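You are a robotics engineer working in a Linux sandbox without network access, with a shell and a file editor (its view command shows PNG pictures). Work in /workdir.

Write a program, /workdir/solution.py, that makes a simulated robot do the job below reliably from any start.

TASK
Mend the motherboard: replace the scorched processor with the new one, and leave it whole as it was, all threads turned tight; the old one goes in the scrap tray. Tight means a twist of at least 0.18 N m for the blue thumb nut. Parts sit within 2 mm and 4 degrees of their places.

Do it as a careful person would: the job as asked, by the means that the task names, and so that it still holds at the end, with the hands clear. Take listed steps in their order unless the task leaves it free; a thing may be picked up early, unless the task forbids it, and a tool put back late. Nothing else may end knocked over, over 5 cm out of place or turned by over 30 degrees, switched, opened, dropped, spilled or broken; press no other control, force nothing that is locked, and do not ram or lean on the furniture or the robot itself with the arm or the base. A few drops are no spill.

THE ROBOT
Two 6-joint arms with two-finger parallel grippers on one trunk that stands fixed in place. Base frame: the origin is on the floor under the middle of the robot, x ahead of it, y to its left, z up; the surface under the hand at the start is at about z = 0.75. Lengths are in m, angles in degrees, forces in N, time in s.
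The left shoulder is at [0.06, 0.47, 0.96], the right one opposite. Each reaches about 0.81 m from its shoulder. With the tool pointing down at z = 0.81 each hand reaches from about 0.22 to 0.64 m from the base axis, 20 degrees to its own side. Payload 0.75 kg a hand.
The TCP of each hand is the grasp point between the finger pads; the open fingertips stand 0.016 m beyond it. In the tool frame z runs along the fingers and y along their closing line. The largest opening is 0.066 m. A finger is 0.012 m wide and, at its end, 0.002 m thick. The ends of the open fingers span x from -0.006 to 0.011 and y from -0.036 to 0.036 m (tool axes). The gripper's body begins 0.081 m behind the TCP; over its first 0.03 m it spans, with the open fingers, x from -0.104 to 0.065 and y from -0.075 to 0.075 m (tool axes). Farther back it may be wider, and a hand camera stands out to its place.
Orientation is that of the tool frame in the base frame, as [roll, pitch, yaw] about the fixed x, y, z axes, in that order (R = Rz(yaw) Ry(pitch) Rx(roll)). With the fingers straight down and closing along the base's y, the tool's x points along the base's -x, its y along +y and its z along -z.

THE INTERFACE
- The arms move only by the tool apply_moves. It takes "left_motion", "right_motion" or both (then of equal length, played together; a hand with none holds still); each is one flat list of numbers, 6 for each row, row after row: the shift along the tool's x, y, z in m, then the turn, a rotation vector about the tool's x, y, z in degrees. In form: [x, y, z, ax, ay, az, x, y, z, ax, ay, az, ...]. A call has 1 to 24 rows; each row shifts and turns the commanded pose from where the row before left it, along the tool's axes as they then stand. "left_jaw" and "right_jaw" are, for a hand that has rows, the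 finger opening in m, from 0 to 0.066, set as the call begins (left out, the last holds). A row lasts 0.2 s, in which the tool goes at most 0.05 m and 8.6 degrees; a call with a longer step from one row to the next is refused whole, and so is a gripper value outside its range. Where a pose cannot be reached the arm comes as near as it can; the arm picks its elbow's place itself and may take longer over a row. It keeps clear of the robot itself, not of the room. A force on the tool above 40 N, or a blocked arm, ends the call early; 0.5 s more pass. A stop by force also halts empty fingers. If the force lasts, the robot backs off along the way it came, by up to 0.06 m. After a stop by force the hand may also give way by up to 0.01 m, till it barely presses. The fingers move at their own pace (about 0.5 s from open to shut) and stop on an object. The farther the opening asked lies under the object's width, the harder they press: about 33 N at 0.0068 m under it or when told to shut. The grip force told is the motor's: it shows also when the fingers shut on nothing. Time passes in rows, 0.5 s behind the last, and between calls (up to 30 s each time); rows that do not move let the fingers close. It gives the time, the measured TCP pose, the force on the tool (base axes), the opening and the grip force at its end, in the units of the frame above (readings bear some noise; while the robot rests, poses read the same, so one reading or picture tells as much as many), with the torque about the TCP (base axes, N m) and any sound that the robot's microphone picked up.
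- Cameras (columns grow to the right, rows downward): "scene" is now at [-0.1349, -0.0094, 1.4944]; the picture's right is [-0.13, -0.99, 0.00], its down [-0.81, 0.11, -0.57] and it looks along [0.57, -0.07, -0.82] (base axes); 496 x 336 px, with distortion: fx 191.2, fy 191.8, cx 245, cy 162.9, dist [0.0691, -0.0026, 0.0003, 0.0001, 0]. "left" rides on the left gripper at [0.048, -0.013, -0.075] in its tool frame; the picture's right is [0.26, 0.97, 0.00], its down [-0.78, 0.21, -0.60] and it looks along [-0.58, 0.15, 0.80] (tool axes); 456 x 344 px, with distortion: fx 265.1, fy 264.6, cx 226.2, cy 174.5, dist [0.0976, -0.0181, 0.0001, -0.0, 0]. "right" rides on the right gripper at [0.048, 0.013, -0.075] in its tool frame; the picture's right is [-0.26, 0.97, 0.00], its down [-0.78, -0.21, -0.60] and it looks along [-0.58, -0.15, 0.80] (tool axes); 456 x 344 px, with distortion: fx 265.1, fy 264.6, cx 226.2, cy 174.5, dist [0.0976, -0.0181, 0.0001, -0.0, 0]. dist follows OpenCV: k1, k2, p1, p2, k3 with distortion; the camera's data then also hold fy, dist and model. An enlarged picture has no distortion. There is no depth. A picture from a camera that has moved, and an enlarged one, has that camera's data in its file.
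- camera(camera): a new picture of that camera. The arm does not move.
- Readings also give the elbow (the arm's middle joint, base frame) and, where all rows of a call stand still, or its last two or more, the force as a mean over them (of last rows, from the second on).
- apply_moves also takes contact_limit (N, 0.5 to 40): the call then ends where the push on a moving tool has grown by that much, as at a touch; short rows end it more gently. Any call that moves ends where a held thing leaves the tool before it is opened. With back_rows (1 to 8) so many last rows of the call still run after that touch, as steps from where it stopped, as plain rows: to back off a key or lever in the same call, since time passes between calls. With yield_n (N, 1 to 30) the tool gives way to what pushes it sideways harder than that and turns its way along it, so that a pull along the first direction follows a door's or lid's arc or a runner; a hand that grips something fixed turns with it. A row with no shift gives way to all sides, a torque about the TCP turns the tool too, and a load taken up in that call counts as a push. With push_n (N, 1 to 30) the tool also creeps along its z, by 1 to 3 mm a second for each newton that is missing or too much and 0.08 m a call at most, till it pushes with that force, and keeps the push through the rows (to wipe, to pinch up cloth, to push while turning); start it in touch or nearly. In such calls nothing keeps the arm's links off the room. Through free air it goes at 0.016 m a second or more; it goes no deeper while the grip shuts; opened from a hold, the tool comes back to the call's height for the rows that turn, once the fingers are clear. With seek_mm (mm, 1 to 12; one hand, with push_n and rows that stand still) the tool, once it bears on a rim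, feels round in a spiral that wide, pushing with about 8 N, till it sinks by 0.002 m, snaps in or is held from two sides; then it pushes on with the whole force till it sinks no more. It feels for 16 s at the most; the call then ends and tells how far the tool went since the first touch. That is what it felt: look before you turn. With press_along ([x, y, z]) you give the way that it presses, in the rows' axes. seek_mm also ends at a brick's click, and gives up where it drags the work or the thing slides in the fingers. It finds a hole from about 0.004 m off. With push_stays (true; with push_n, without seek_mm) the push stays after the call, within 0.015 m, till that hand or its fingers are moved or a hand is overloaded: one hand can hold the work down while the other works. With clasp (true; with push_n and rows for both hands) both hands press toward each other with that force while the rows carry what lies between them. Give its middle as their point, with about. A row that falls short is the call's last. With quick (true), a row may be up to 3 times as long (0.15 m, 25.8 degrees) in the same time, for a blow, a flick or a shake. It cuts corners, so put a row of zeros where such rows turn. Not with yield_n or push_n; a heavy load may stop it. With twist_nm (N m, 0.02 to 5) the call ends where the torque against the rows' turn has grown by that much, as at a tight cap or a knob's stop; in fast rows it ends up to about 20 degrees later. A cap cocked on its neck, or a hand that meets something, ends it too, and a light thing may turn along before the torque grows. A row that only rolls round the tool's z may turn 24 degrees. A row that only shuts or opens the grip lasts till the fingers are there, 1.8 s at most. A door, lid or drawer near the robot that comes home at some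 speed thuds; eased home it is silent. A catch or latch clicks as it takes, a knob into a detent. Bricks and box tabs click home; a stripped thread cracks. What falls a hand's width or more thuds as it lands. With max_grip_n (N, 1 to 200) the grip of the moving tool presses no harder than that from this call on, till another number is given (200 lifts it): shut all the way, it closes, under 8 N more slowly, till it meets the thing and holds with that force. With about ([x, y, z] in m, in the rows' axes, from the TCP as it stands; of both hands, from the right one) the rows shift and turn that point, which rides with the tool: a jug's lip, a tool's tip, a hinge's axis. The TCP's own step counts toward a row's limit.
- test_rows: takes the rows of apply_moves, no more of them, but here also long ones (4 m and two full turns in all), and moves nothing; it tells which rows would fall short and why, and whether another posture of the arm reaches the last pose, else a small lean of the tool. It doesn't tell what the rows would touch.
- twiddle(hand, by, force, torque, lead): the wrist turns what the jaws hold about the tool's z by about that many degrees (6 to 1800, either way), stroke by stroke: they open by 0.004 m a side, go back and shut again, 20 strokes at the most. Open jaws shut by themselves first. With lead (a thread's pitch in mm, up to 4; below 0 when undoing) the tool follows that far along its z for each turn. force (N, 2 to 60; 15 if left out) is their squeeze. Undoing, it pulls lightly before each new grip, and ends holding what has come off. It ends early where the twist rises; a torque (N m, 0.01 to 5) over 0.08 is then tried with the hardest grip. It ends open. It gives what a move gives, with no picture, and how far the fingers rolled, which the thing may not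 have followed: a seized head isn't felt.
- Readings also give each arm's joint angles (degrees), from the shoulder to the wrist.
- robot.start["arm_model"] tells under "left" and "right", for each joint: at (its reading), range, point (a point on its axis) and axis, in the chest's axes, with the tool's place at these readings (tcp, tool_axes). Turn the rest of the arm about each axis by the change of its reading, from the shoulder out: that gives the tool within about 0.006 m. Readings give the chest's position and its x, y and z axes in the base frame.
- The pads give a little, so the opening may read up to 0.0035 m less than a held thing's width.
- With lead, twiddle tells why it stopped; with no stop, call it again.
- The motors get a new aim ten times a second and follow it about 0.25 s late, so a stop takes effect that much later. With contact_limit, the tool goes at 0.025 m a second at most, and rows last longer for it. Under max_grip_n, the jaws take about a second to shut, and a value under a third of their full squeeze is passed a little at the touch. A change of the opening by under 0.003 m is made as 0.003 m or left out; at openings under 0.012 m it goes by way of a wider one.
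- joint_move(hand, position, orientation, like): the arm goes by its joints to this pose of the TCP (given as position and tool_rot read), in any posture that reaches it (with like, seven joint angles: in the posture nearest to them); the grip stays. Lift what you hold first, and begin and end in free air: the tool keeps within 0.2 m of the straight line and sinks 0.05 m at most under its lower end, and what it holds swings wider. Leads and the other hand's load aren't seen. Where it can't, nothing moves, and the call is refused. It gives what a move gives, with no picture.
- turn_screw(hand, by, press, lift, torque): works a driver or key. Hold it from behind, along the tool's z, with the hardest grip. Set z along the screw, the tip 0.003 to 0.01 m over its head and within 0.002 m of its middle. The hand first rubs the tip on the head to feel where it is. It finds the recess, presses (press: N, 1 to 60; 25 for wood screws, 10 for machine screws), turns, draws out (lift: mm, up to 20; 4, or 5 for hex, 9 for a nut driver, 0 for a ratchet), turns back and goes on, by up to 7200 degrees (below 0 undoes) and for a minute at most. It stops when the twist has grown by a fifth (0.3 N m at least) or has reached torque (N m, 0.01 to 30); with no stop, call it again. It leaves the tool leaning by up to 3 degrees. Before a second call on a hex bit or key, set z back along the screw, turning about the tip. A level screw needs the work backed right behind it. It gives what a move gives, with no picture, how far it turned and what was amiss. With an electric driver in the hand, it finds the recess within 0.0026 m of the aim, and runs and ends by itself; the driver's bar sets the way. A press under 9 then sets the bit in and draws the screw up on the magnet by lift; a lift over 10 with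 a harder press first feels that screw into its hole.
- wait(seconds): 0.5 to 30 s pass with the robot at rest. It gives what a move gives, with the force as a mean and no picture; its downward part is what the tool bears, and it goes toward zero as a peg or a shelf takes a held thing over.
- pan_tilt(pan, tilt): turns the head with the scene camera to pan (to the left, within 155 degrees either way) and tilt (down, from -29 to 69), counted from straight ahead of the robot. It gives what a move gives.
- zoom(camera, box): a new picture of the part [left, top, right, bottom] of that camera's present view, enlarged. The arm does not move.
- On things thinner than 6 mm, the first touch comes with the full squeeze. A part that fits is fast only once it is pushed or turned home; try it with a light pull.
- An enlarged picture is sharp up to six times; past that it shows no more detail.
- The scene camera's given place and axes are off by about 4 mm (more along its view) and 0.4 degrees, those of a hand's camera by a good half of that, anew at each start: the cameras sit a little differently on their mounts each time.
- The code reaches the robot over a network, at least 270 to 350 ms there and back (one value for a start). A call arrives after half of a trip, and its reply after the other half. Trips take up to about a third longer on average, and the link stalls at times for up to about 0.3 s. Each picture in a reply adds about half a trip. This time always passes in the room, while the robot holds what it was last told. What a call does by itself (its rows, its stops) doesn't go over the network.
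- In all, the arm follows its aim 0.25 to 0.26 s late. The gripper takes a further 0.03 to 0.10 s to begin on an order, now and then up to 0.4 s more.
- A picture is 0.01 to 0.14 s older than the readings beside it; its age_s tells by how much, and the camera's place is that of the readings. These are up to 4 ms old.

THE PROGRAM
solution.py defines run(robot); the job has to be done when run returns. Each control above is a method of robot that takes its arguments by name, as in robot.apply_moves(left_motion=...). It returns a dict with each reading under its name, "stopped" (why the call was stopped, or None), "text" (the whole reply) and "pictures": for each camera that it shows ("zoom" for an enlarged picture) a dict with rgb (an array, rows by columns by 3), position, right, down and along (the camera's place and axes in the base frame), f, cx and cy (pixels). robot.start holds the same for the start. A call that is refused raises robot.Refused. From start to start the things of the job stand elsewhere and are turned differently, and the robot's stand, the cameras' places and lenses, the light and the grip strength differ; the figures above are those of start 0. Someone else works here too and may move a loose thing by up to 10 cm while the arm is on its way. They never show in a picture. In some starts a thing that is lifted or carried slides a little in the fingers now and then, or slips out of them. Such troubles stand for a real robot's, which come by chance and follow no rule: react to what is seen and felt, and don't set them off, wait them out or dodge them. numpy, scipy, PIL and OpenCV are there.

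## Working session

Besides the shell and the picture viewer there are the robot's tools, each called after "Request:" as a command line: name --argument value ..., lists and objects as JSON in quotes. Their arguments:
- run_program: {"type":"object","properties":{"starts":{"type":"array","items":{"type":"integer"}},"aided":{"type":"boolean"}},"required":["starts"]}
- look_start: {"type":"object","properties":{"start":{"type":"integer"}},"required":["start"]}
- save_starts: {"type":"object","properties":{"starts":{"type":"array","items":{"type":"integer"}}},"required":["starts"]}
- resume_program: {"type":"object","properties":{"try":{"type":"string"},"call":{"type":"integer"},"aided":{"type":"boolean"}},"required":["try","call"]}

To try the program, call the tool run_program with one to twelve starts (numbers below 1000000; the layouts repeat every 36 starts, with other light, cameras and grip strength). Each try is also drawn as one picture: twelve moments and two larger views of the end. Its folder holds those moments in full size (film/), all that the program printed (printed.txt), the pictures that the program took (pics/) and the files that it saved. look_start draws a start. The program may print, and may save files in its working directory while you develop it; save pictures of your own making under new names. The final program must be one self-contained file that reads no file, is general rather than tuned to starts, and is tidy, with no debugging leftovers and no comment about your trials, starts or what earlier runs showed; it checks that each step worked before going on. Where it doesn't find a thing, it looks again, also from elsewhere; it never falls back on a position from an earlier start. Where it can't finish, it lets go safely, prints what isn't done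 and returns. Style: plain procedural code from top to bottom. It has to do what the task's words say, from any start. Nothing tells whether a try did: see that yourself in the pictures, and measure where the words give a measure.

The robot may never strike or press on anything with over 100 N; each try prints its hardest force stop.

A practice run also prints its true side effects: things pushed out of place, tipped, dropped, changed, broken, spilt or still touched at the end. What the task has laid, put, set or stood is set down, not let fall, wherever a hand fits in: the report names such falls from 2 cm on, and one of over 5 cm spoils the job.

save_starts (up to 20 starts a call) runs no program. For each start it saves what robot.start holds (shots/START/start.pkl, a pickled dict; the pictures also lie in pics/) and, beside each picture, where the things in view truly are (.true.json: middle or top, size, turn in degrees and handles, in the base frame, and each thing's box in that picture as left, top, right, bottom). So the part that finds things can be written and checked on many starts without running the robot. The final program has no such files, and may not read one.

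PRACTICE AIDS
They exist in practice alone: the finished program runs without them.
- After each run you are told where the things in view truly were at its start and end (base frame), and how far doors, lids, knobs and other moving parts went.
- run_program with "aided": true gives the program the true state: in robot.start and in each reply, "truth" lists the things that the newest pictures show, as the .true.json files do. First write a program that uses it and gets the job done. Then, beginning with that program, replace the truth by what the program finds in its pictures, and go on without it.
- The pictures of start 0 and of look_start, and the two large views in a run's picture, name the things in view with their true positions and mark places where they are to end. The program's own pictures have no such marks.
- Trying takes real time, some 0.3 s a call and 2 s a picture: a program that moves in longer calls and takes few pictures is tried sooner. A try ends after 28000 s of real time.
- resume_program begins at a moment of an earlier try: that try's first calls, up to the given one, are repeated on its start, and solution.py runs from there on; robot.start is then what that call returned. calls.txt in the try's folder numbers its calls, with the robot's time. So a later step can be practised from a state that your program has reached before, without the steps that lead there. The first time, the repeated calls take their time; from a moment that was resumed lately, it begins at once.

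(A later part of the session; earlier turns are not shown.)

```bash
cd /workdir; cat $(ls -d runs/*start33 | tail -1)/trace.txt
```

```text
zero
   cmd  0.0  0.0  0.0  0.0  0.0  0.0  0.0  0.0
   rad -0.1 -0.3 -0.2 -0.3 -0.4 -0.6 -0.7 -0.8
   tan -0.0 -0.1  0.2  0.3  0.2  0.4  0.5  0.5
   z   -0.8 -1.1 -1.6 -1.8 -2.0 -2.2 -2.4 -2.6
j3
   cmd -0.2 -0.5 -0.7 -0.9 -1.1 -1.4 -1.6 -1.8 -2.1 -2.3 -2.1 -1.8 -1.6 -1.4 -1.1 -0.9 -0.7 -0.5 -0.2  0.0  0.2  0.5
   rad -0.0 -0.3 -0.4 -0.4 -0.4 -0.5 -0.5 -0.5 -0.5 -0.5 -0.6 -0.6 -0.5 -0.5 -0.5 -0.6 -0.6 -0.7 -1.3 -1.3 -1.4 -1.4
   tan -0.1 -0.2 -0.1 -0.1 -1.5 -1.4 -1.4 -1.4 -1.4 -1.4 -1.4 -1.2 -1.2 -1.2 -1.2 -1.2 -1.0 -1.0 -0.3 -0.3 -0.3 -0.3
   z   -0.1 -0.1 -0.3 -0.4 -0.6 -0.6 -0.7 -0.8 -0.9 -1.0 -1.1 -1.9 -1.9 -1.9 -2.0 -2.1 -2.2 -2.4 -4.0 -4.1 -4.1 -4.2
j4
   cmd -0.2 -0.5 -0.7 -1.0 -1.2 -1.5 -1.7 -2.0 -2.2 -2.4 -2.2 -2.0 -1.7 -1.5 -1.2 -1.0 -0.7 -0.5 -0.2  0.0  0.2  0.5
   rad  0.1 -0.8 -0.7 -0.3 -0.2 -0.2 -0.2 -0.3 -0.5 -0.9 -1.0 -1.0 -1.0 -0.9 -0.9 -0.9 -1.2 -1.0  0.4  0.2  0.2  0.2
   tan  0.0  1.7  1.6  1.7  1.7  1.7  1.7  1.7  1.6  1.6  1.5  1.5  1.5  1.5  1.5  1.5  1.5  1.4  1.4  1.3  1.3  1.3
   z    0.1  0.8  0.9  2.4  2.4  2.3  2.3  2.1  1.3  0.7  0.6  0.6  0.6  0.6  0.6  0.6  0.6  0.8  0.0  0.0  0.0  0.1
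dith 0.3 j3
   cmd -0.2 -0.5 -0.7 -0.9 -1.1 -1.4 -1.6 -1.4 -1.1 -0.9 -0.7 -0.5 -0.2  0.0
   rad  1.2  0.9  0.8  0.6  0.1  0.3 -0.2 -0.4 -0.2 -0.8 -0.9 -0.7 -0.4 -0.2
   tan -0.6 -0.6 -0.5 -0.5 -0.6 -1.5 -1.5 -1.0 -1.3 -0.8 -0.8 -0.9 -0.3 -0.6
   z    0.9  0.8  0.7  0.2 -0.1 -0.6 -0.6 -1.3 -1.2 -1.5 -1.2 -1.1 -1.1 -0.7
dith 0.3 j4
   cmd -0.2 -0.5 -0.7 -1.0 -1.2 -1.5 -1.7 -1.5 -1.2 -1.0 -0.7 -0.5 -0.2  0.0
   rad -1.3 -1.3 -1.7 -2.1 -3.2 -2.5 -3.3 -1.7 -2.3 -2.3 -1.7 -1.6 -1.4 -1.7
   tan -0.0 -0.1 -0.3 -0.3  0.2 -0.5 -0.1 -0.3  0.1 -1.1 -0.9 -0.7 -0.8 -1.2
   z   -1.0 -1.1 -1.6 -1.4 -0.6 -0.9  0.0 -0.3 -0.7 -0.7 -0.6 -0.6 -0.7 -0.9
dith 0.6 j3
   cmd -0.2 -0.5 -0.7 -0.9 -1.1 -1.4 -1.6 -1.4 -1.1 -0.9 -0.7 -0.5 -0.2  0.0
   rad  0.4 -0.3 -0.0 -0.3  0.4  0.4  0.3  1.2  0.6  0.3  0.8  0.2  0.9  0.5
   tan -0.2 -1.2 -0.9 -0.6 -1.1 -1.3 -1.6 -0.8 -0.6 -0.8 -1.0 -0.7 -0.0 -0.1
   z   -0.3  0.3  0.4  0.2  0.0  0.2  0.6  0.8  0.9  0.7  1.2  1.2  1.1  0.6
dith 0.6 j4
   cmd -0.2 -0.5 -0.7 -1.0 -1.2 -1.5 -1.7 -1.5 -1.2 -1.0 -0.7 -0.5 -0.2  0.0
   rad -0.3 -0.4 -0.6 -1.0 -0.8 -2.1 -1.4 -2.1 -1.5 -1.1 -0.8 -1.0 -0.9 -1.3
   tan -0.1  0.1  0.2  0.5  0.3  1.3  0.9  0.7  1.0  1.8  1.4  2.0  1.3  1.6
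   z    0.0  0.2  1.0  1.1  1.2  0.6  0.4  0.5  0.0  0.0  0.0 -0.7 -1.2 -1.0
```

```bash
cd /workdir && ls && cat build.py && cat src/a_base.py
```

```text
X.pkl
Xf.pkl
__pycache__
build.py
geo.py
kin.py
layouts.pkl
lib.py
mont.py
obs.pkl
pics
reach.py
runs
shots
solution.py
src
start0
summ.py
t1.py
t2.py
t3.py
t4.py
t5.py
t6.py
t7.py
views.pkl
vis.py
vw.py
import glob,sys
s=''.join(open(f).read() for f in sorted(glob.glob('/workdir/src/*.py')))
open('/workdir/lib.py','w').write(s)
"""Replace the scorched processor of a motherboard.

The joint readings are too rough for this work, so each hand finds its true pose from the
speckled print of the circuit board, which the head camera photographs first.
Poses are 4x4 matrices; lengths are in m and angles in rad.
"""
import cv2
import numpy as np
from numpy.linalg import inv, norm
from scipy.optimize import least_squares
from scipy.spatial.transform import Rotation

DEG = np.pi / 180
TABLE_Z = 0.75

# The board's frame: origin under the socket, x along the studs, y toward the ports.
PCB_Z = 0.7686
PCB_HOLES = np.array([[x, y, PCB_Z] for x in (-0.09, 0.09) for y in (-0.085, 0.075)])
LABEL = np.array([-0.06, -0.08, PCB_Z])
STUD_X = 0.066
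STUD_TOP = 0.794
NUT_TOP = 0.801
RAISED = [(-0.03, 0.03, -0.028, 0.028, PCB_Z, 0.815), (-0.079, 0.079, -0.013, 0.013, 0.783, 0.801),
          (-0.068, 0.068, -0.066, -0.05, PCB_Z, 0.774), (-0.065, 0.075, 0.03, 0.08, PCB_Z, 0.78)]

TIP = 0.016
REAL_JOINTS = [0, 1, 3, 4, 5, 6]


# ---------------------------------------------------------------- geometry

def pose(shift=(0, 0, 0), turn=(0, 0, 0)):
    T = np.eye(4)
    T[:3, :3] = cv2.Rodrigues(np.array(turn, float))[0]
    T[:3, 3] = shift
    return T


def level(position, yaw):
    return pose(position, (0, 0, yaw))


def raised(T, height):
    return pose((0, 0, height)) @ T


def transform(T, points):
    return np.asarray(points, float) @ T[:3, :3].T + T[:3, 3]


def turn_of(T):
    return Rotation.from_matrix(T[:3, :3]).as_rotvec()


def yaw_of(T):
    return np.arctan2(T[1, 0] - T[0, 1], T[0, 0] + T[1, 1])


def tilt_of(T):
    return np.arccos(np.clip(T[2, 2], -1, 1))


def wrap(angle):
    return (angle + np.pi) % (2 * np.pi) - np.pi


def gap(A, B):
    """Shift and turn, in the outer axes, that lead from pose A to pose B."""
    return np.r_[B[:3, 3] - A[:3, 3], turn_of(B[:3, :3] @ A[:3, :3].T)]


def nudged(T, step):
    """The inverse of gap: nudged(A, gap(A, B)) is B."""
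    U = pose(turn=step[3:]) @ T
    U[:3, 3] = T[:3, 3] + step[:3]
    return U


def hand_down(point, heading, lean=0.0, depth=0.0):
    """Tool pose with its camera looking along heading and `point` lying `depth` beyond the TCP."""
    return level(point, heading) @ pose(turn=(0, np.pi - lean, 0)) @ pose((0, 0, -depth))


def heading_of(T):
    return np.arctan2(-T[0, 1], T[1, 1])


# ---------------------------------------------------------------- pictures

def stated_pose(pic):
    T = pose(pic["position"])
    T[:3, :3] = Rotation.from_matrix(np.column_stack([pic["right"], pic["down"], pic["along"]])).as_matrix()
    return T


def project(pic, cam, points):
    Q = transform(inv(cam), points)
    z = np.maximum(Q[..., 2], 1e-3)
    x, y = Q[..., 0] / z, Q[..., 1] / z
    k = pic.get("dist", np.zeros(5))
    r2 = np.minimum(x * x + y * y, 2.0)
    s = 1 + k[0] * r2 + k[1] * r2 * r2
    u = x * s + 2 * k[2] * x * y + k[3] * (r2 + 2 * x * x)
    v = y * s + 2 * k[3] * x * y + k[2] * (r2 + 2 * y * y)
    return np.stack([pic["cx"] + pic["f"] * u, pic["cy"] + pic.get("fy", pic["f"]) * v], -1)


def rays(pic, cam, pixels):
    K = np.array([[pic["f"], 0, pic["cx"]], [0, pic.get("fy", pic["f"]), pic["cy"]], [0, 0, 1.0]])
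    dist = np.asarray(pic.get("dist", np.zeros(5)), float)
    n = cv2.undistortPoints(np.array(pixels, float).reshape(-1, 1, 2), K, dist).reshape(-1, 2)
    return np.column_stack([n, np.ones(len(n))]) @ cam[:3, :3].T


def on_plane(pic, cam, pixels, z):
    d = rays(pic, cam, pixels)
    return cam[:3, 3] + d * ((z - cam[2, 3]) / d[:, 2])[:, None]


def sample(image, pixels):
    pixels = pixels.astype(np.float32)
    return cv2.remap(image, pixels[..., 0], pixels[..., 1], cv2.INTER_LINEAR)


def from_above(pic, cam, image, middle, half, step):
    """The image as it lies on the level square round `middle`; columns follow x and rows y."""
    g = np.arange(-half, half + step / 2, step)
    x, y = np.meshgrid(g, g)
    return sample(image, project(pic, cam, np.stack([x, y, 0 * x], -1) + middle))


def grey(pic):
    return pic["rgb"].astype(np.float32) @ np.float32([0.3, 0.59, 0.11])


def peak(scores):
    """Sub-pixel place and height of the best score; height 0 if it lies on the border."""
    _, best, _, (x, y) = cv2.minMaxLoc(scores)
    if not (0 < x < scores.shape[1] - 1 and 0 < y < scores.shape[0] - 1):
        return np.array([x, y], float), 0.0
    a, b, c = np.array([scores[y, x - 1:x + 2], scores[y - 1:y + 2, x]]).T
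    return np.array([x, y]) + 0.5 * (a - c) / np.minimum(a - 2 * b + c, -1e-9), best


def box_points(box, grow=0.0):
    return np.array([[x, y, z] for x in np.linspace(box[0] - grow, box[1] + grow, 5)
                     for y in (box[2] - grow, box[3] + grow) for z in box[4:]])


def hull_mask(pic, cam, solids):
    mask = np.zeros(pic["rgb"].shape[:2], np.uint8)
    for points in solids:
        pixels = np.clip(project(pic, cam, points), -5000, 5000).round().astype(np.int32)
        cv2.fillConvexPoly(mask, cv2.convexHull(pixels), 1)
    return mask


def blobs(mask, least):
    """Pixels (column, row) of each patch of the mask that has at least so many, largest first."""
    count, labels, stats, _ = cv2.connectedComponentsWithStats(mask.astype(np.uint8))
    order = sorted(range(1, count), key=lambda i: -stats[i, 4])
    return [np.argwhere(labels == i)[:, ::-1] for i in order if stats[i, 4] >= least]


def solve_pose(residuals, start, prior, spread):
    """The pose near `start` with the least residuals, held to `prior` within the six spreads."""
    def cost(step):
        T = nudged(start, step)
        return np.r_[residuals(T), gap(prior, T) / spread]
    fit = least_squares(cost, np.zeros(6), loss="soft_l1", x_scale=[1e-3] * 3 + [1e-2] * 3, max_nfev=25)
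    return nudged(start, fit.x)


def blueness(pic):
    """Above 0 on the blue of the thumb nuts."""
    r, g, b = cv2.split(cv2.GaussianBlur(pic["rgb"].astype(np.float32), (0, 0), 0.7))
    return (b - 0.5 * (r + g)) / (b + 60) - 0.29


def polyline(corners, spacing, trim=0.0):
    """Points along a chain of corners, with its direction at each."""
    points, directions = [], []
    for a, b in zip(np.asarray(corners, float)[:-1], np.asarray(corners, float)[1:]):
        length = norm(b - a)
        for s in np.linspace(trim, length - trim, max(2, round(length / spacing))):
            points.append(a + (b - a) * s / length)
            directions.append((b - a) / length)
    return np.array(points), np.array(directions)


def edge_normals(pic, cam, points, directions, outward):
    """Pixels of edge points, and the edge's normals there, pointing out of the thing."""
    pixels = project(pic, cam, points)
    normals = (project(pic, cam, points + 1e-4 * directions) - pixels)[:, ::-1] * [1, -1]
    side = np.sign(((project(pic, cam, points + 1e-4 * outward) - pixels) * normals).sum(1))
    return pixels, normals * (side / np.maximum(norm(normals, axis=1), 1e-12))[:, None]


def find_edges(image, pixels, normals, reach):
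    """Along each normal, the pixel at which the image falls most steeply, and how steeply."""
    steps = np.arange(-reach - 1.5, reach + 1.6, 0.5)
    line = pixels[:, None] + steps[:, None] * normals[:, None]
    profile = sum(sample(image, line + s * normals[:, None, ::-1] * [1, -1]) for s in (-1, 0, 1)) / 3
    fall = profile[:, :-4] - profile[:, 4:]
    steps, rows = steps[2:-2], np.arange(len(pixels))
    best = (fall * (1 - 0.3 * (steps / (reach + 1)) ** 2))[:, 1:-1].argmax(1) + 1
    a, b, c = (fall[rows, best + k] for k in (-1, 0, 1))
    offset = steps[best] + np.clip(0.25 * (a - c) / np.minimum(a - 2 * b + c, -1e-9), -0.5, 0.5)
    found = pixels + offset[:, None] * normals
    inside = ((found > 4) & (found < np.array(image.shape[1::-1]) - 5)).all(1)
    return found, b * inside
```

```bash
cd /workdir && cat src/b_board.py
```

```text
# ---------------------------------------------------------------- the board as a landmark

MAP_STEP, MAP_HALF = 0.0005, 0.13
MATCH_STAGES = [(28, 44, 2.2, 5.0), (16, 8, 1.2, 2.0), (12, 4, 1.0, 1.2)]


def scene_zoom(world, points):
    """An enlarged head picture that holds all the points."""
    pixels = project(world["overview"], world["eye"], points)
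    height, width = world["overview"]["rgb"].shape[:2]
    box = np.clip([*pixels.min(0), *pixels.max(0)], 0, [width, height] * 2)
    return world["robot"].zoom(camera="scene", box=box.tolist())["pictures"]["zoom"]


def find_blue(pic, cam, z):
    """Middles of the nut-sized blue things whose middle is at height z."""
    found = []
    for pixels in blobs(cv2.morphologyEx(np.uint8(blueness(pic) > 0), cv2.MORPH_OPEN, np.ones((3, 3))), 12):
        middle = on_plane(pic, cam, pixels.mean(0), z)[0]
        if 0.00028 < len(pixels) * (transform(inv(cam), middle)[2] / pic["f"]) ** 2 < 0.0011:
            found.append(middle)
    return found


def board_from_nuts(pic, cam):
    nuts = find_blue(pic, cam, NUT_TOP - 0.0075)
    pairs = [(a, b) for a in nuts for b in nuts if abs(norm(a - b) - 2 * STUD_X) < 0.008]
    boards = [level([*(a + b)[:2] / 2, 0], np.arctan2(*(b - a)[1::-1])) for a, b in pairs]
    return max(boards, default=None,
               key=lambda B: from_above(pic, inv(B) @ cam, grey(pic), LABEL, 0.005, 0.001).mean()
               - from_above(pic, inv(B) @ cam, grey(pic), LABEL * [-0.5, 1, 1], 0.005, 0.001).mean())


def view_from_holes(pic, cam):
    """The head camera's pose in the board's frame, refined on the four corner holes."""
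    step = 0.00025
    radius = np.hypot(*np.mgrid[-16:17, -16:17]) * step
    ring = cv2.GaussianBlur(np.float32((radius > 0.0013) & (radius < 0.0028)), (0, 0), 1.5)
    seen = []
    for hole in PCB_HOLES:
        patch = from_above(pic, cam, grey(pic), hole, 40 * step, step)
        place, score = peak(cv2.matchTemplate(patch, ring, cv2.TM_CCOEFF_NORMED))
        if score < 0.4:
            return None
        seen.append(project(pic, cam, hole + [*(place - 24) * step, 0]))
    cam = solve_pose(lambda T: (project(pic, T, PCB_HOLES) - seen).ravel() / 0.15,
                     cam, cam, [0.05, 0.05, 0.005, 0.007, 0.007, 0.05])
    return cam if np.abs(project(pic, cam, PCB_HOLES) - seen).max() < 0.8 else None


def speck_map(pic, cam):
    """The small bright marks of the board seen from above, and where they are in plain view."""
    middle = (0, 0, PCB_Z)
    hidden = hull_mask(pic, cam, [box_points(box, 0.001) for box in RAISED])
    layers = np.dstack([cv2.GaussianBlur(grey(pic), (0, 0), 0.6), np.float32(1 - hidden)])
    top, free = cv2.split(from_above(pic, cam, layers, middle, MAP_HALF, MAP_STEP))
    return cv2.morphologyEx(top, cv2.MORPH_TOPHAT, np.ones((9, 9))) * (free > 0.99), free > 0.99


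def match_specks(world, pic, cam, size, reach, blur):
    """Points of the board's print and the pixels at which this picture shows them."""
    known, known_free = world["specks"]
    seen, seen_free = speck_map(pic, cam)
    known, seen = (cv2.GaussianBlur(m, (0, 0), blur) for m in (known, seen))
    free = known_free & seen_free
    zero, span, wide = round(MAP_HALF / MAP_STEP), np.arange(-size, size + 1), size + reach
    points, shifts = [], []
    for i in range(zero - 180 + size, zero + 161 - size, size * 2 // 3):
        for j in range(zero - 190 + size, zero + 191 - size, size * 2 // 3):
            window = np.s_[i - size:i + size + 1, j - size:j + size + 1]
            patch = known[window]
            if free[window].mean() < 0.6 or patch.std() < 2.5:
                continue
            area = seen[i - wide:i + wide + 1, j - wide:j + wide + 1]
            place, score = peak(cv2.matchTemplate(area, patch, cv2.TM_CCOEFF_NORMED))
            if score > (0.4 if reach > 20 else 0.65):
                w = np.maximum(patch - patch.mean(), 0) ** 2
                middle = np.array([j + w.sum(0) @ span / w.sum(), i + w.sum(1) @ span / w.sum()])
                points.append([*(middle - zero) * MAP_STEP, PCB_Z])
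                shifts.append([*(place - reach) * MAP_STEP, 0])
    points, shifts = np.reshape(points, (-1, 3)), np.reshape(shifts, (-1, 3))
    return points, project(pic, cam, points + shifts)


def match_board(world, pic, guess, stages):
    cam = guess
    for size, reach, blur, tolerance in stages:
        points, pixels = match_specks(world, pic, cam, size, reach, blur)
        if len(points) < 6:
            return None
        steps = np.diag([0.006] * 3 + [0.05] * 3)
        now = project(pic, cam, points)
        slopes = np.stack([(project(pic, nudged(cam, s / 100), points) - now) * 100 for s in steps], -1)
        picks = np.random.default_rng(0).integers(len(points), size=(300, 4))
        A, b = slopes[picks].reshape(300, 8, 6), (pixels - now)[picks].reshape(300, 8, 1)
        At = A.transpose(0, 2, 1)
        tries = np.linalg.solve(At @ A + tolerance * np.eye(6), At @ b)[..., 0]
        agree = norm(np.einsum("nij,kj->kni", slopes, tries) - (pixels - now), axis=2) < tolerance
        good = agree[np.argmax(agree.sum(1) - 0.1 * (tries ** 2).sum(1))]
        if good.sum() < 5:
            return None
        cam = solve_pose(lambda T: (project(pic, T, points[good]) - pixels[good]).ravel() / 0.4,
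                         cam, guess, [0.01] * 3 + [0.05] * 3)
    sure = good.sum() >= 45 and good.mean() > 0.65 and points[good, :2].std(0).min() > 0.007
    return cam if sure else None


def camera_from_board(world, pic, guess, search):
    """A hand camera's true pose, or None; with search, the guess may be several degrees off."""
    board = world["board"]
    guess = inv(board) @ guess
    tries = [(guess, MATCH_STAGES[1:]), (guess, MATCH_STAGES)]
    if search:
        tries += [(nudged(guess, [0, 0, 0, 0.08 * np.cos(a), 0.08 * np.sin(a), 0]), MATCH_STAGES)
                  for a in np.arange(6) * np.pi / 3]
    for start, stages in tries:
        cam = match_board(world, pic, start, stages)
        if cam is not None and norm(gap(start, cam) * [1, 1, 1, 0.1, 0.1, 0.1]) > 0.003:
            cam = match_board(world, pic, cam, MATCH_STAGES[1:])
        if cam is not None:
            return board @ cam
    return None


def find_board(world):
    robot = world["robot"]
    for pan, tilt in ((0, 52), (0, 46), (20, 52), (-20, 52)):
        robot.pan_tilt(pan=pan, tilt=tilt)
        robot.wait(seconds=0.5)
        world["overview"] = robot.camera(camera="scene")["pictures"]["scene"]
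        eye = world["eye"] = stated_pose(world["overview"])
        area = transform(level((0, 0, 0), pan * DEG), box_points((0.22, 0.7, -0.45, 0.45, TABLE_Z, TABLE_Z)))
        board = board_from_nuts(scene_zoom(world, area), eye)
        if board is None:
            continue
        pic = scene_zoom(world, transform(board, box_points((-0.1, 0.1, -0.095, 0.085, PCB_Z, PCB_Z))))
        board = board_from_nuts(pic, eye)
        view = None if board is None else view_from_holes(pic, inv(board) @ eye)
        if view is not None:
            world.update(board=board, eye=board @ view, specks=speck_map(pic, view))
            return
    raise RuntimeError("the motherboard was not found")
```

```bash
cd /workdir && cat src/c_arm.py src/z_dev.py solution.py; cat mont.py vw.py
```

```text
# ---------------------------------------------------------------- the arms

def new_arm(world, name):
    start = world["robot"].start
    model, chest = start["arm_model"][name], np.array(start["chest position"])
    home = pose(chest + model["tcp"])
    home[:3, :3] = Rotation.from_matrix(np.transpose(model["tool_axes"])).as_matrix()
    axes = np.array(model["axis"])[REAL_JOINTS]
    arm = dict(name=name, robot=world["robot"], home=home, axes=axes / norm(axes, axis=1)[:, None],
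               pivots=np.array(model["point"])[REAL_JOINTS] + chest,
               home_joints=np.radians(model["at"])[REAL_JOINTS], limits=np.radians(model["range"])[REAL_JOINTS],
               error=(np.zeros(6), 0.0))
    take_readings(arm, start)
    arm["aim"] = arm["read"]
    return arm


def take_readings(arm, reply):
    name = arm["name"]
    arm["read"] = pose(reply[name + "_position"],
                       Rotation.from_euler("xyz", reply[name + "_tool_rot"], degrees=True).as_rotvec())
    arm["joints"] = np.radians(reply[name + "_joint angles"])[REAL_JOINTS]
    arm["opening"] = reply[name + "_grip_width"]
    arm["reply"] = reply


def forward(arm, joints):
    """The tool's pose and the Jacobian at these joint angles."""
    T, axes, pivots = np.eye(4), [], []
    for axis, pivot, angle in zip(arm["axes"], arm["pivots"], joints - arm["home_joints"]):
        axes.append(T[:3, :3] @ axis)
        pivots.append(transform(T, pivot))
        turn = pose(turn=axis * angle)
        turn[:3, 3] = pivot - turn[:3, :3] @ pivot
        T = T @ turn
    T = T @ arm["home"]
    return T, np.vstack([np.cross(axes, T[:3, 3] - pivots).T, np.transpose(axes)])


def bearing(arm, point):
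    away = np.asarray(point)[:2] - arm["pivots"][1, :2]
    return np.arctan2(away[1], away[0])


def stretch(arm, T):
    """Distance from shoulder to wrist with the tool at T."""
    wrist = transform(inv(arm["home"]), arm["pivots"][4])
    return norm(transform(T, wrist) - arm["pivots"][1])


def joint_move(arm, T):
    angles = Rotation.from_matrix(T[:3, :3]).as_euler("xyz", degrees=True)
    reply = arm["robot"].joint_move(hand=arm["name"], position=T[:3, 3].tolist(), orientation=angles.tolist())
    take_readings(arm, reply)
    arm["aim"] = arm["read"] if reply["stopped"] else T


def misreading(arm, point):
    """What has to be added to a reading near this point to give the true tool pose."""
    error, where = arm["error"]
    swing = level((0, 0, 0), bearing(arm, point) - where)
    return np.r_[error[:3], swing[:3, :3] @ error[3:]]


def tool(arm):
    return nudged(arm["read"], misreading(arm, arm["read"][:3, 3]))


def as_read(arm, T):
    return nudged(T, -misreading(arm, T[:3, 3]))


def send(arm, aims, jaw=None, **options):
    """Command the poses in turn; returns why the arm stopped early, or None."""
    name = arm["name"]
    for first in range(0, len(aims), 24):
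        rows = []
        for aim in aims[first:first + 24]:
            step = inv(arm["aim"]) @ aim
            rows += [*step[:3, 3], *turn_of(step) / DEG]
            arm["aim"] = aim
        if jaw is not None:
            options[name + "_jaw"] = float(jaw)
        take_readings(arm, arm["robot"].apply_moves(**{name + "_motion": [float(x) for x in rows]}, **options))
        if arm["reply"]["stopped"]:
            arm["aim"] = arm["read"]
            return arm["reply"]["stopped"]
    return None


def line_to(start, end, stride=0.03, swing=8 * DEG):
    way = gap(start, end)
    count = int(max(norm(way[:3]) / stride, norm(way[3:]) / swing)) + 1
    return [nudged(start, way * (k + 1) / count) for k in range(count)]


def set_jaw(arm, opening, rows=3, **options):
    return send(arm, [arm["aim"]] * rows, jaw=opening, **options)


def steer(arm, target, rounds=6, sideways=0.0004, stride=0.006):
    """Bring the tool to a near target against the joints' friction; the wrist makes the finest shifts."""
    for _ in range(rounds):
        miss = gap(tool(arm), target)
        rough = np.abs(miss) > [0.0015, 0.0015, 0.0012, 0.7 * DEG, 0.7 * DEG, 0.4 * DEG]
        if norm(miss[:2]) < sideways and not rough.any():
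            return
        step = miss * [1, 1, rough[2], 1, 1, 1]
        if not rough[[0, 1, 3, 4]].any():
            wrist = forward(arm, arm["joints"])[1][:, 3:]
            step = wrist @ np.linalg.solve(wrist[[0, 1, 5]], miss[[0, 1, 5]]) + [0, 0, step[2], 0, 0, 0]
        send(arm, line_to(arm["aim"], nudged(arm["aim"], step), stride))
        trace("steer", gap(tool(arm), target))


def finger_edges(opening):
    """Points on the fingers' outlines as the hand camera sees them, their directions and outsides."""
    parts = []
    for s in (-1, 1):
        far, near = (np.array([0.0011 + x, s * opening / 2, TIP]) for x in (-0.00485, 0.00485))
        back = near + [0, s * 0.0023, 0]
        for a, b, out in ((far, near, (0, -s, 0)), (far, far + [-0.0105, s * 0.0029, -0.03], (0, -s, 0)),
                          (back, back + [0.0061, s * 0.0127, -0.03], (1, 0, 0))):
            points, directions = polyline([a, b], norm(b - a) / 12, 0.001)
            parts.append(np.hstack([points, directions, np.tile(out, (len(points), 1))]))
    return np.split(np.vstack(parts), 3, axis=1)


def finger_solids(opening, grow=0.0):
    return [np.array([[x + np.sign(x) * grow, s * (opening / 2 + y), z]
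                      for xs, ys, z in (((-0.004, 0.006), (-grow, 0.0023 + grow), TIP + grow),
                                        ((-0.022, 0.018), (0.004 - grow, 0.027 + grow), TIP - 0.058))
                      for x in xs for y in ys]) for s in (-1, 1)]


def calibrate_camera(arm):
    """Find where the hand camera sits on the gripper from the outlines of the fingers."""
    views = []
    for opening in (0.04, 0.066):
        set_jaw(arm, opening)
        pic = arm["robot"].camera(camera=arm["name"])["pictures"][arm["name"]]
        views.append((pic, finger_edges(arm["opening"])))
    mount = stated = inv(arm["read"]) @ stated_pose(pic)
    for reach in (24, 12, 5, 2):
        matches = []
        for pic, (points, directions, outward) in views:
            pixels, normals = edge_normals(pic, mount, points, directions, outward)
            found, strength = find_edges(-np.log(grey(pic) + 20), pixels, normals, reach)
            good = strength > 0.2
            matches.append((pic, points[good], found[good], normals[good]))

        def misses(T):
            return np.concatenate([((project(p, T, x) - u) * n).sum(1) for p, x, u, n in matches]) / 0.3

        mount = solve_pose(misses, mount, stated, [0.003] * 3 + [0.2 * DEG] * 3)
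    arm["mount"] = mount
    return (np.abs(misses(mount)) < 2).sum() > 115


def look(world, arm, search=False):
    """A hand picture and the camera's pose; tells whether the board was seen well enough to fix it."""
    pic = arm["robot"].camera(camera=arm["name"])["pictures"][arm["name"]]
    cam = camera_from_board(world, pic, tool(arm) @ arm["mount"], search)
    if cam is not None:
        trace("look", gap(tool(arm), cam @ inv(arm["mount"])))
        arm["error"] = gap(arm["read"], cam @ inv(arm["mount"])), bearing(arm, arm["read"][:3, 3])
    view = dict(pic=pic, cam=tool(arm) @ arm["mount"], fixed=cam is not None,
                hidden=hull_mask(pic, arm["mount"], finger_solids(arm["opening"], 0.0006)))
    keep(arm, view)
    return view


import pickle, os
np.set_printoptions(precision=2, suppress=True, linewidth=200)
KEPT = []
def fmt(x):
    if isinstance(x, np.ndarray) and x.shape == (6,):
        return "[%.1f %.1f %.1f|%.1f %.1f %.1f]" % (*x[:3] * 1e3, *x[3:] / DEG)
    if isinstance(x, np.ndarray) and x.shape == (4, 4):
        return "<%.1f %.1f %.1f yaw %.1f tilt %.1f>" % (*x[:3, 3] * 1e3, yaw_of(x) / DEG, tilt_of(x) / DEG)
    if isinstance(x, float):
        return "%.4g" % x
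    return str(x)
def trace(*a):
    with open("trace.txt", "a") as f:
        print(*map(fmt, a), file=f)
def keep(arm, view):
    os.makedirs("views", exist_ok=True)
    n = len(KEPT); KEPT.append(0)
    extra = {k: arm.get(k) for k in ("name", "mount", "opening", "read", "joints", "grip")} if arm else {}
    pickle.dump({**view, **extra}, open("views/%03d.pkl" % n, "wb"))
    trace("view", n, arm and arm["reply"]["time_s"], view.get("fixed"))
def save_state(world, name="state.pkl"):
    strip = lambda d: {k: v for k, v in d.items() if k != "robot"}
    w = strip(world); w["arms"] = [strip(a) for a in world["arms"]]
    pickle.dump(w, open(name, "wb"))
def load_state(robot, name):
    w = pickle.load(open(name, "rb")); w["robot"] = robot
    for a in w["arms"]: a["robot"] = robot
    return w
def truth(world, *names):
    r = world["robot"].camera(camera="scene")
    for t in r.get("truth", []):
        if any(n in t["name"] for n in names): trace("   truth", t["name"], t.get("centre"), t.get("yaw"), t.get("tilt"))
def brief(r):
    return " | ".join(l for l in r["text"].split("\n") if not any(k in l for k in ("elbow", "chest", "head pan", "joint angles")))
import sys;sys.path.insert(0,'/workdir')
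from lib import *
def run(robot):
    world=dict(robot=robot)
    a=new_arm(world,'left')
    T=hand_down((0.58,0.47,0.95),0)
    b=-1.1;T=hand_down(a['pivots'][1]*[1,1,0]+[.53*np.cos(b),.53*np.sin(b),.83],b)
    robot.joint_move(hand='right',position=[0.25,-0.55,1.05],orientation=[180,0,180])
    joint_move(a,raised(T,.06));send(a,line_to(a['aim'],T,.01))
    R=level((0,0,0),-b)[:3,:3]
    def J(*dq): return forward(a,a['joints'])[1]@np.radians(dq)
    def series(tag,steps,dith=None):
        out=[];r0=a['read'];a0=a['aim']
        for s in steps:
            c=nudged(a['aim'],s)
            send(a,([nudged(c,d) for d in dith] if dith else [])+[c])
            out.append(np.r_[R@gap(a0,c)[:3],R@gap(r0,a['read'])[:3]]*1e3)
        out=np.array(out).T;k=np.abs(out[:3]).max(1).argmax()
        trace(tag)
        for n,o in(('cmd',out[k]),('rad',out[3]),('tan',out[4]),('z  ',out[5])): trace('  ',n,' '.join('%4.1f'%v for v in o))
    series('zero',[np.zeros(6)]*8)
    for j in(3,4):
        e=np.eye(6)[j]*.07
        series('j%d'%j,[J(*e)]*10+[J(*-e)]*12)
    for amp in(0.3,0.6):
      for j in(3,4):
        e=np.eye(6)[j]*.07
        d=[J(0,0,0,amp*s,amp*s,0) for s in(1,-1,.7,-.7,.4,-.4)]
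        series('dith %g j%d'%(amp,j),[J(*e)]*7+[J(*-e)]*7,d)
import sys,cv2,numpy as np
def mont(files,out,cols=2,scale=1.0):
    ims=[cv2.imread(f) if isinstance(f,str) else f for f in files]
    ims=[cv2.resize(i,None,fx=scale,fy=scale,interpolation=cv2.INTER_CUBIC if scale>1 else cv2.INTER_AREA) for i in ims]
    h=max(i.shape[0] for i in ims);w=max(i.shape[1] for i in ims)
    rows=(len(ims)+cols-1)//cols
    M=np.zeros((rows*h,cols*w,3),np.uint8)
    for k,i in enumerate(ims):
        M[k//cols*h:k//cols*h+i.shape[0],k%cols*w:k%cols*w+i.shape[1]]=i
        if isinstance(files[k],str): cv2.putText(M,'/'.join([files[k].split('/')[-3] if len(files[k].split('/'))>2 else '',files[k].split('/')[-1]]),(k%cols*w+3,k//cols*h+12),0,0.4,(0,255,0),1)
    cv2.imwrite(out,M)
if __name__=='__main__':
    mont(sys.argv[4:],sys.argv[1],int(sys.argv[2]),float(sys.argv[3]))
import sys,pickle,mont,cv2,numpy as np
d=sys.argv[1];cols=int(sys.argv[2]);sc=float(sys.argv[3]);out=[]
for n in sys.argv[4:]:
    im=np.ascontiguousarray(pickle.load(open(f'runs/{d}/views/{int(n):03d}.pkl','rb'))['pic']['rgb'][:,:,::-1]);cv2.putText(im,n,(3,12),0,0.45,(0,255,0),1);out.append(im)
mont.mont(out,'pics/m1.png',cols,sc)
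```

```bash
cd /workdir && ls runs runs/009_start33 runs/009_start33/views && cat runs/009_start33/calls.txt | tail -30 | cut -c1-200 && cat runs/009_start33/trace.txt | tail -50; ls start0/pics
```

```text
runs:
002_start1
004_start1
005_start33
006_start33
007_start33
008_start0
008_start12
008_start19
008_start22
008_start4
008_start7
009_start33
010_start33

runs/009_start33:
calls.txt
end.pkl
film
film.png
pics
printed.txt
solution.py
state.pkl
trace.txt
views

runs/009_start33/views:
000.pkl
001.pkl
002.pkl
003.pkl
004.pkl
005.pkl
006.pkl
007.pkl
33 38.9 s apply_moves
34 39.2 s camera
35 40.6 s apply_moves
36 41.6 s apply_moves
37 42.5 s apply_moves
38 43.5 s apply_moves
39 44.5 s apply_moves
40 45.5 s apply_moves
41 45.8 s camera
42 47.7 s apply_moves
43 48.7 s apply_moves
44 49.7 s apply_moves
45 50.7 s apply_moves
46 51.7 s apply_moves
47 52.7 s apply_moves
48 53.0 s camera
49 54.4 s apply_moves
50 55.4 s apply_moves
51 56.3 s apply_moves
52 57.3 s apply_moves
53 58.4 s apply_moves
54 58.6 s camera
55 59.3 s camera
56 98.3 s twiddle
57 98.6 s camera
58 99.5 s camera
59 100.8 s apply_moves
60 103.0 s apply_moves
61 103.3 s camera
62 103.9 s camera
steer [-1.0 0.4 -0.3|0.1 0.2 -0.1]
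steer [0.0 -0.7 0.8|0.1 0.0 -0.1]
steer [0.2 -0.8 1.1|-0.1 -0.0 -0.1]
steer [0.7 0.7 1.4|0.4 -0.1 -0.1]
steer [1.1 -0.1 2.0|0.0 -0.4 0.1]
look [0.4 0.7 -0.3|-0.0 0.1 -0.0]
view 1 31.6 True
steer [-2.7 1.0 -3.7|0.2 0.1 0.1]
steer [-0.7 -0.7 0.8|0.4 0.1 0.1]
steer [0.1 -0.6 2.1|0.2 0.1 0.2]
steer [0.3 -0.6 2.2|0.2 0.1 -0.2]
steer [1.8 0.2 2.1|0.4 -0.3 -0.4]
steer [2.3 -0.5 2.0|0.3 -0.5 -0.2]
look [-0.2 -0.0 -0.5|0.1 -0.0 -0.0]
view 2 38.9 True
steer [-0.3 -0.9 -0.4|-0.3 -0.1 0.2]
steer [-0.9 -0.8 -1.2|-0.3 0.0 0.2]
steer [-0.4 0.4 -1.3|-0.3 0.0 -0.1]
steer [0.6 1.1 -1.6|-0.0 -0.3 -0.3]
steer [0.3 1.0 -1.6|-0.0 -0.3 -0.1]
steer [-0.8 -0.1 -1.5|-0.5 0.1 0.3]
look [0.3 -0.2 0.1|0.3 -0.2 -0.0]
view 3 45.5 True
steer [-0.8 1.1 -1.7|-0.2 0.5 0.3]
steer [0.0 0.8 0.1|0.0 0.3 0.0]
steer [-0.4 -0.2 0.2|-0.1 0.4 0.0]
steer [-0.4 -0.4 0.4|-0.2 0.4 -0.1]
steer [0.7 -0.0 0.6|0.0 0.1 -0.1]
steer [1.0 -0.5 1.5|-0.1 -0.1 -0.1]
look [0.1 0.1 -0.5|-0.4 0.2 0.0]
view 4 52.7 True
steer [0.6 -0.8 2.2|0.3 -0.2 -0.1]
steer [0.7 -0.6 2.1|0.3 -0.2 -0.1]
steer [0.5 -0.2 1.4|0.3 -0.3 -0.1]
steer [0.4 -0.1 1.2|0.3 -0.3 0.1]
steer [0.2 -0.1 1.1|0.3 -0.2 0.1]
look [-0.2 0.1 0.4|0.1 0.0 0.1]
view 5 58.4 True
   truth blue thumb nut [0.425, 0.185, 0.794] -108 0
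   truth blue thumb nut [0.384, 0.06, 0.794] -108 0
time_s: 98.3 | left_position: [0.4242, 0.1891, 0.806] | left_tool_rot: [178.6, 0.1, -60.6] | left_ft_force: [6.6, -5.9, 2.1] | left_ft_torque: [0.39, 0.21, -0.12] | left_grip_width: 0.0243 | left_grip_force: 33.1 | right_position: [0.2491, -0.5496, 1.0468] | right_tool_rot: [179.8, -0.7, -180.0] | right_ft_force: [1.3, 0.0, 0.4] | right_ft_torque: [0.02, -0.02, 0.03] | right_grip_width: 0.0659 | right_grip_force: 0.1 | fingers rolled: -143.0 | strokes: 5 | stopped: the arm has no room for the strokes
view 6 98.3 False
<-67.3 -5.0 806.1 yaw 115.2 tilt 179.2>
   truth blue thumb nut [0.425, 0.185, 0.794] 32 0
   truth blue thumb nut [0.384, 0.06, 0.794] -108 0
time_s: 100.8 | left_position: [0.4241, 0.1891, 0.806] | left_tool_rot: [178.6, 0.1, -60.5] | left_ft_force: [5.9, -5.2, 1.6] | left_mean force: [6.46, -4.66, 1.77] | left_ft_torque: [0.39, 0.21, -0.04] | left_grip_width: 0.0243 | left_grip_force: 32.7 | right_position: [0.2491, -0.5496, 1.0468] | right_tool_rot: [179.8, -0.7, -180.0] | right_ft_force: [0.7, -0.5, 0.2] | right_mean force: [0.69, -0.24, -0.24] | right_ft_torque: [0.07, -0.02, 0.01] | right_grip_width: 0.0659 | right_grip_force: 0.0 | left joints allow a turn about the tool's z of: [330.0, -20.0]
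time_s: 103.0 | left_position: [0.4174, 0.1945, 0.8074] | left_tool_rot: [177.5, 2.5, -60.2] | left_ft_force: [13.6, -9.9, -29.1] | left_ft_torque: [-0.18, -0.55, 0.0] | left_grip_width: 0.0246 | left_grip_force: 32.9 | right_position: [0.2491, -0.5496, 1.0468] | right_tool_rot: [179.8, -0.7, -180.0] | right_ft_force: [0.5, -0.7, 0.1] | right_ft_torque: [-0.01, 0.01, 0.0] | right_grip_width: 0.0659 | right_grip_force: 0.1 | left joints allow a turn about the tool's z of: [330.0, -20.0]
view 7 103 False
   truth blue thumb nut [0.418, 0.191, 0.794] 33 0
   truth blue thumb nut [0.383, 0.064, 0.794] -105 0
000_left.json
000_left.png
000_right.json
000_right.png
000_scene.json
000_scene.png
```

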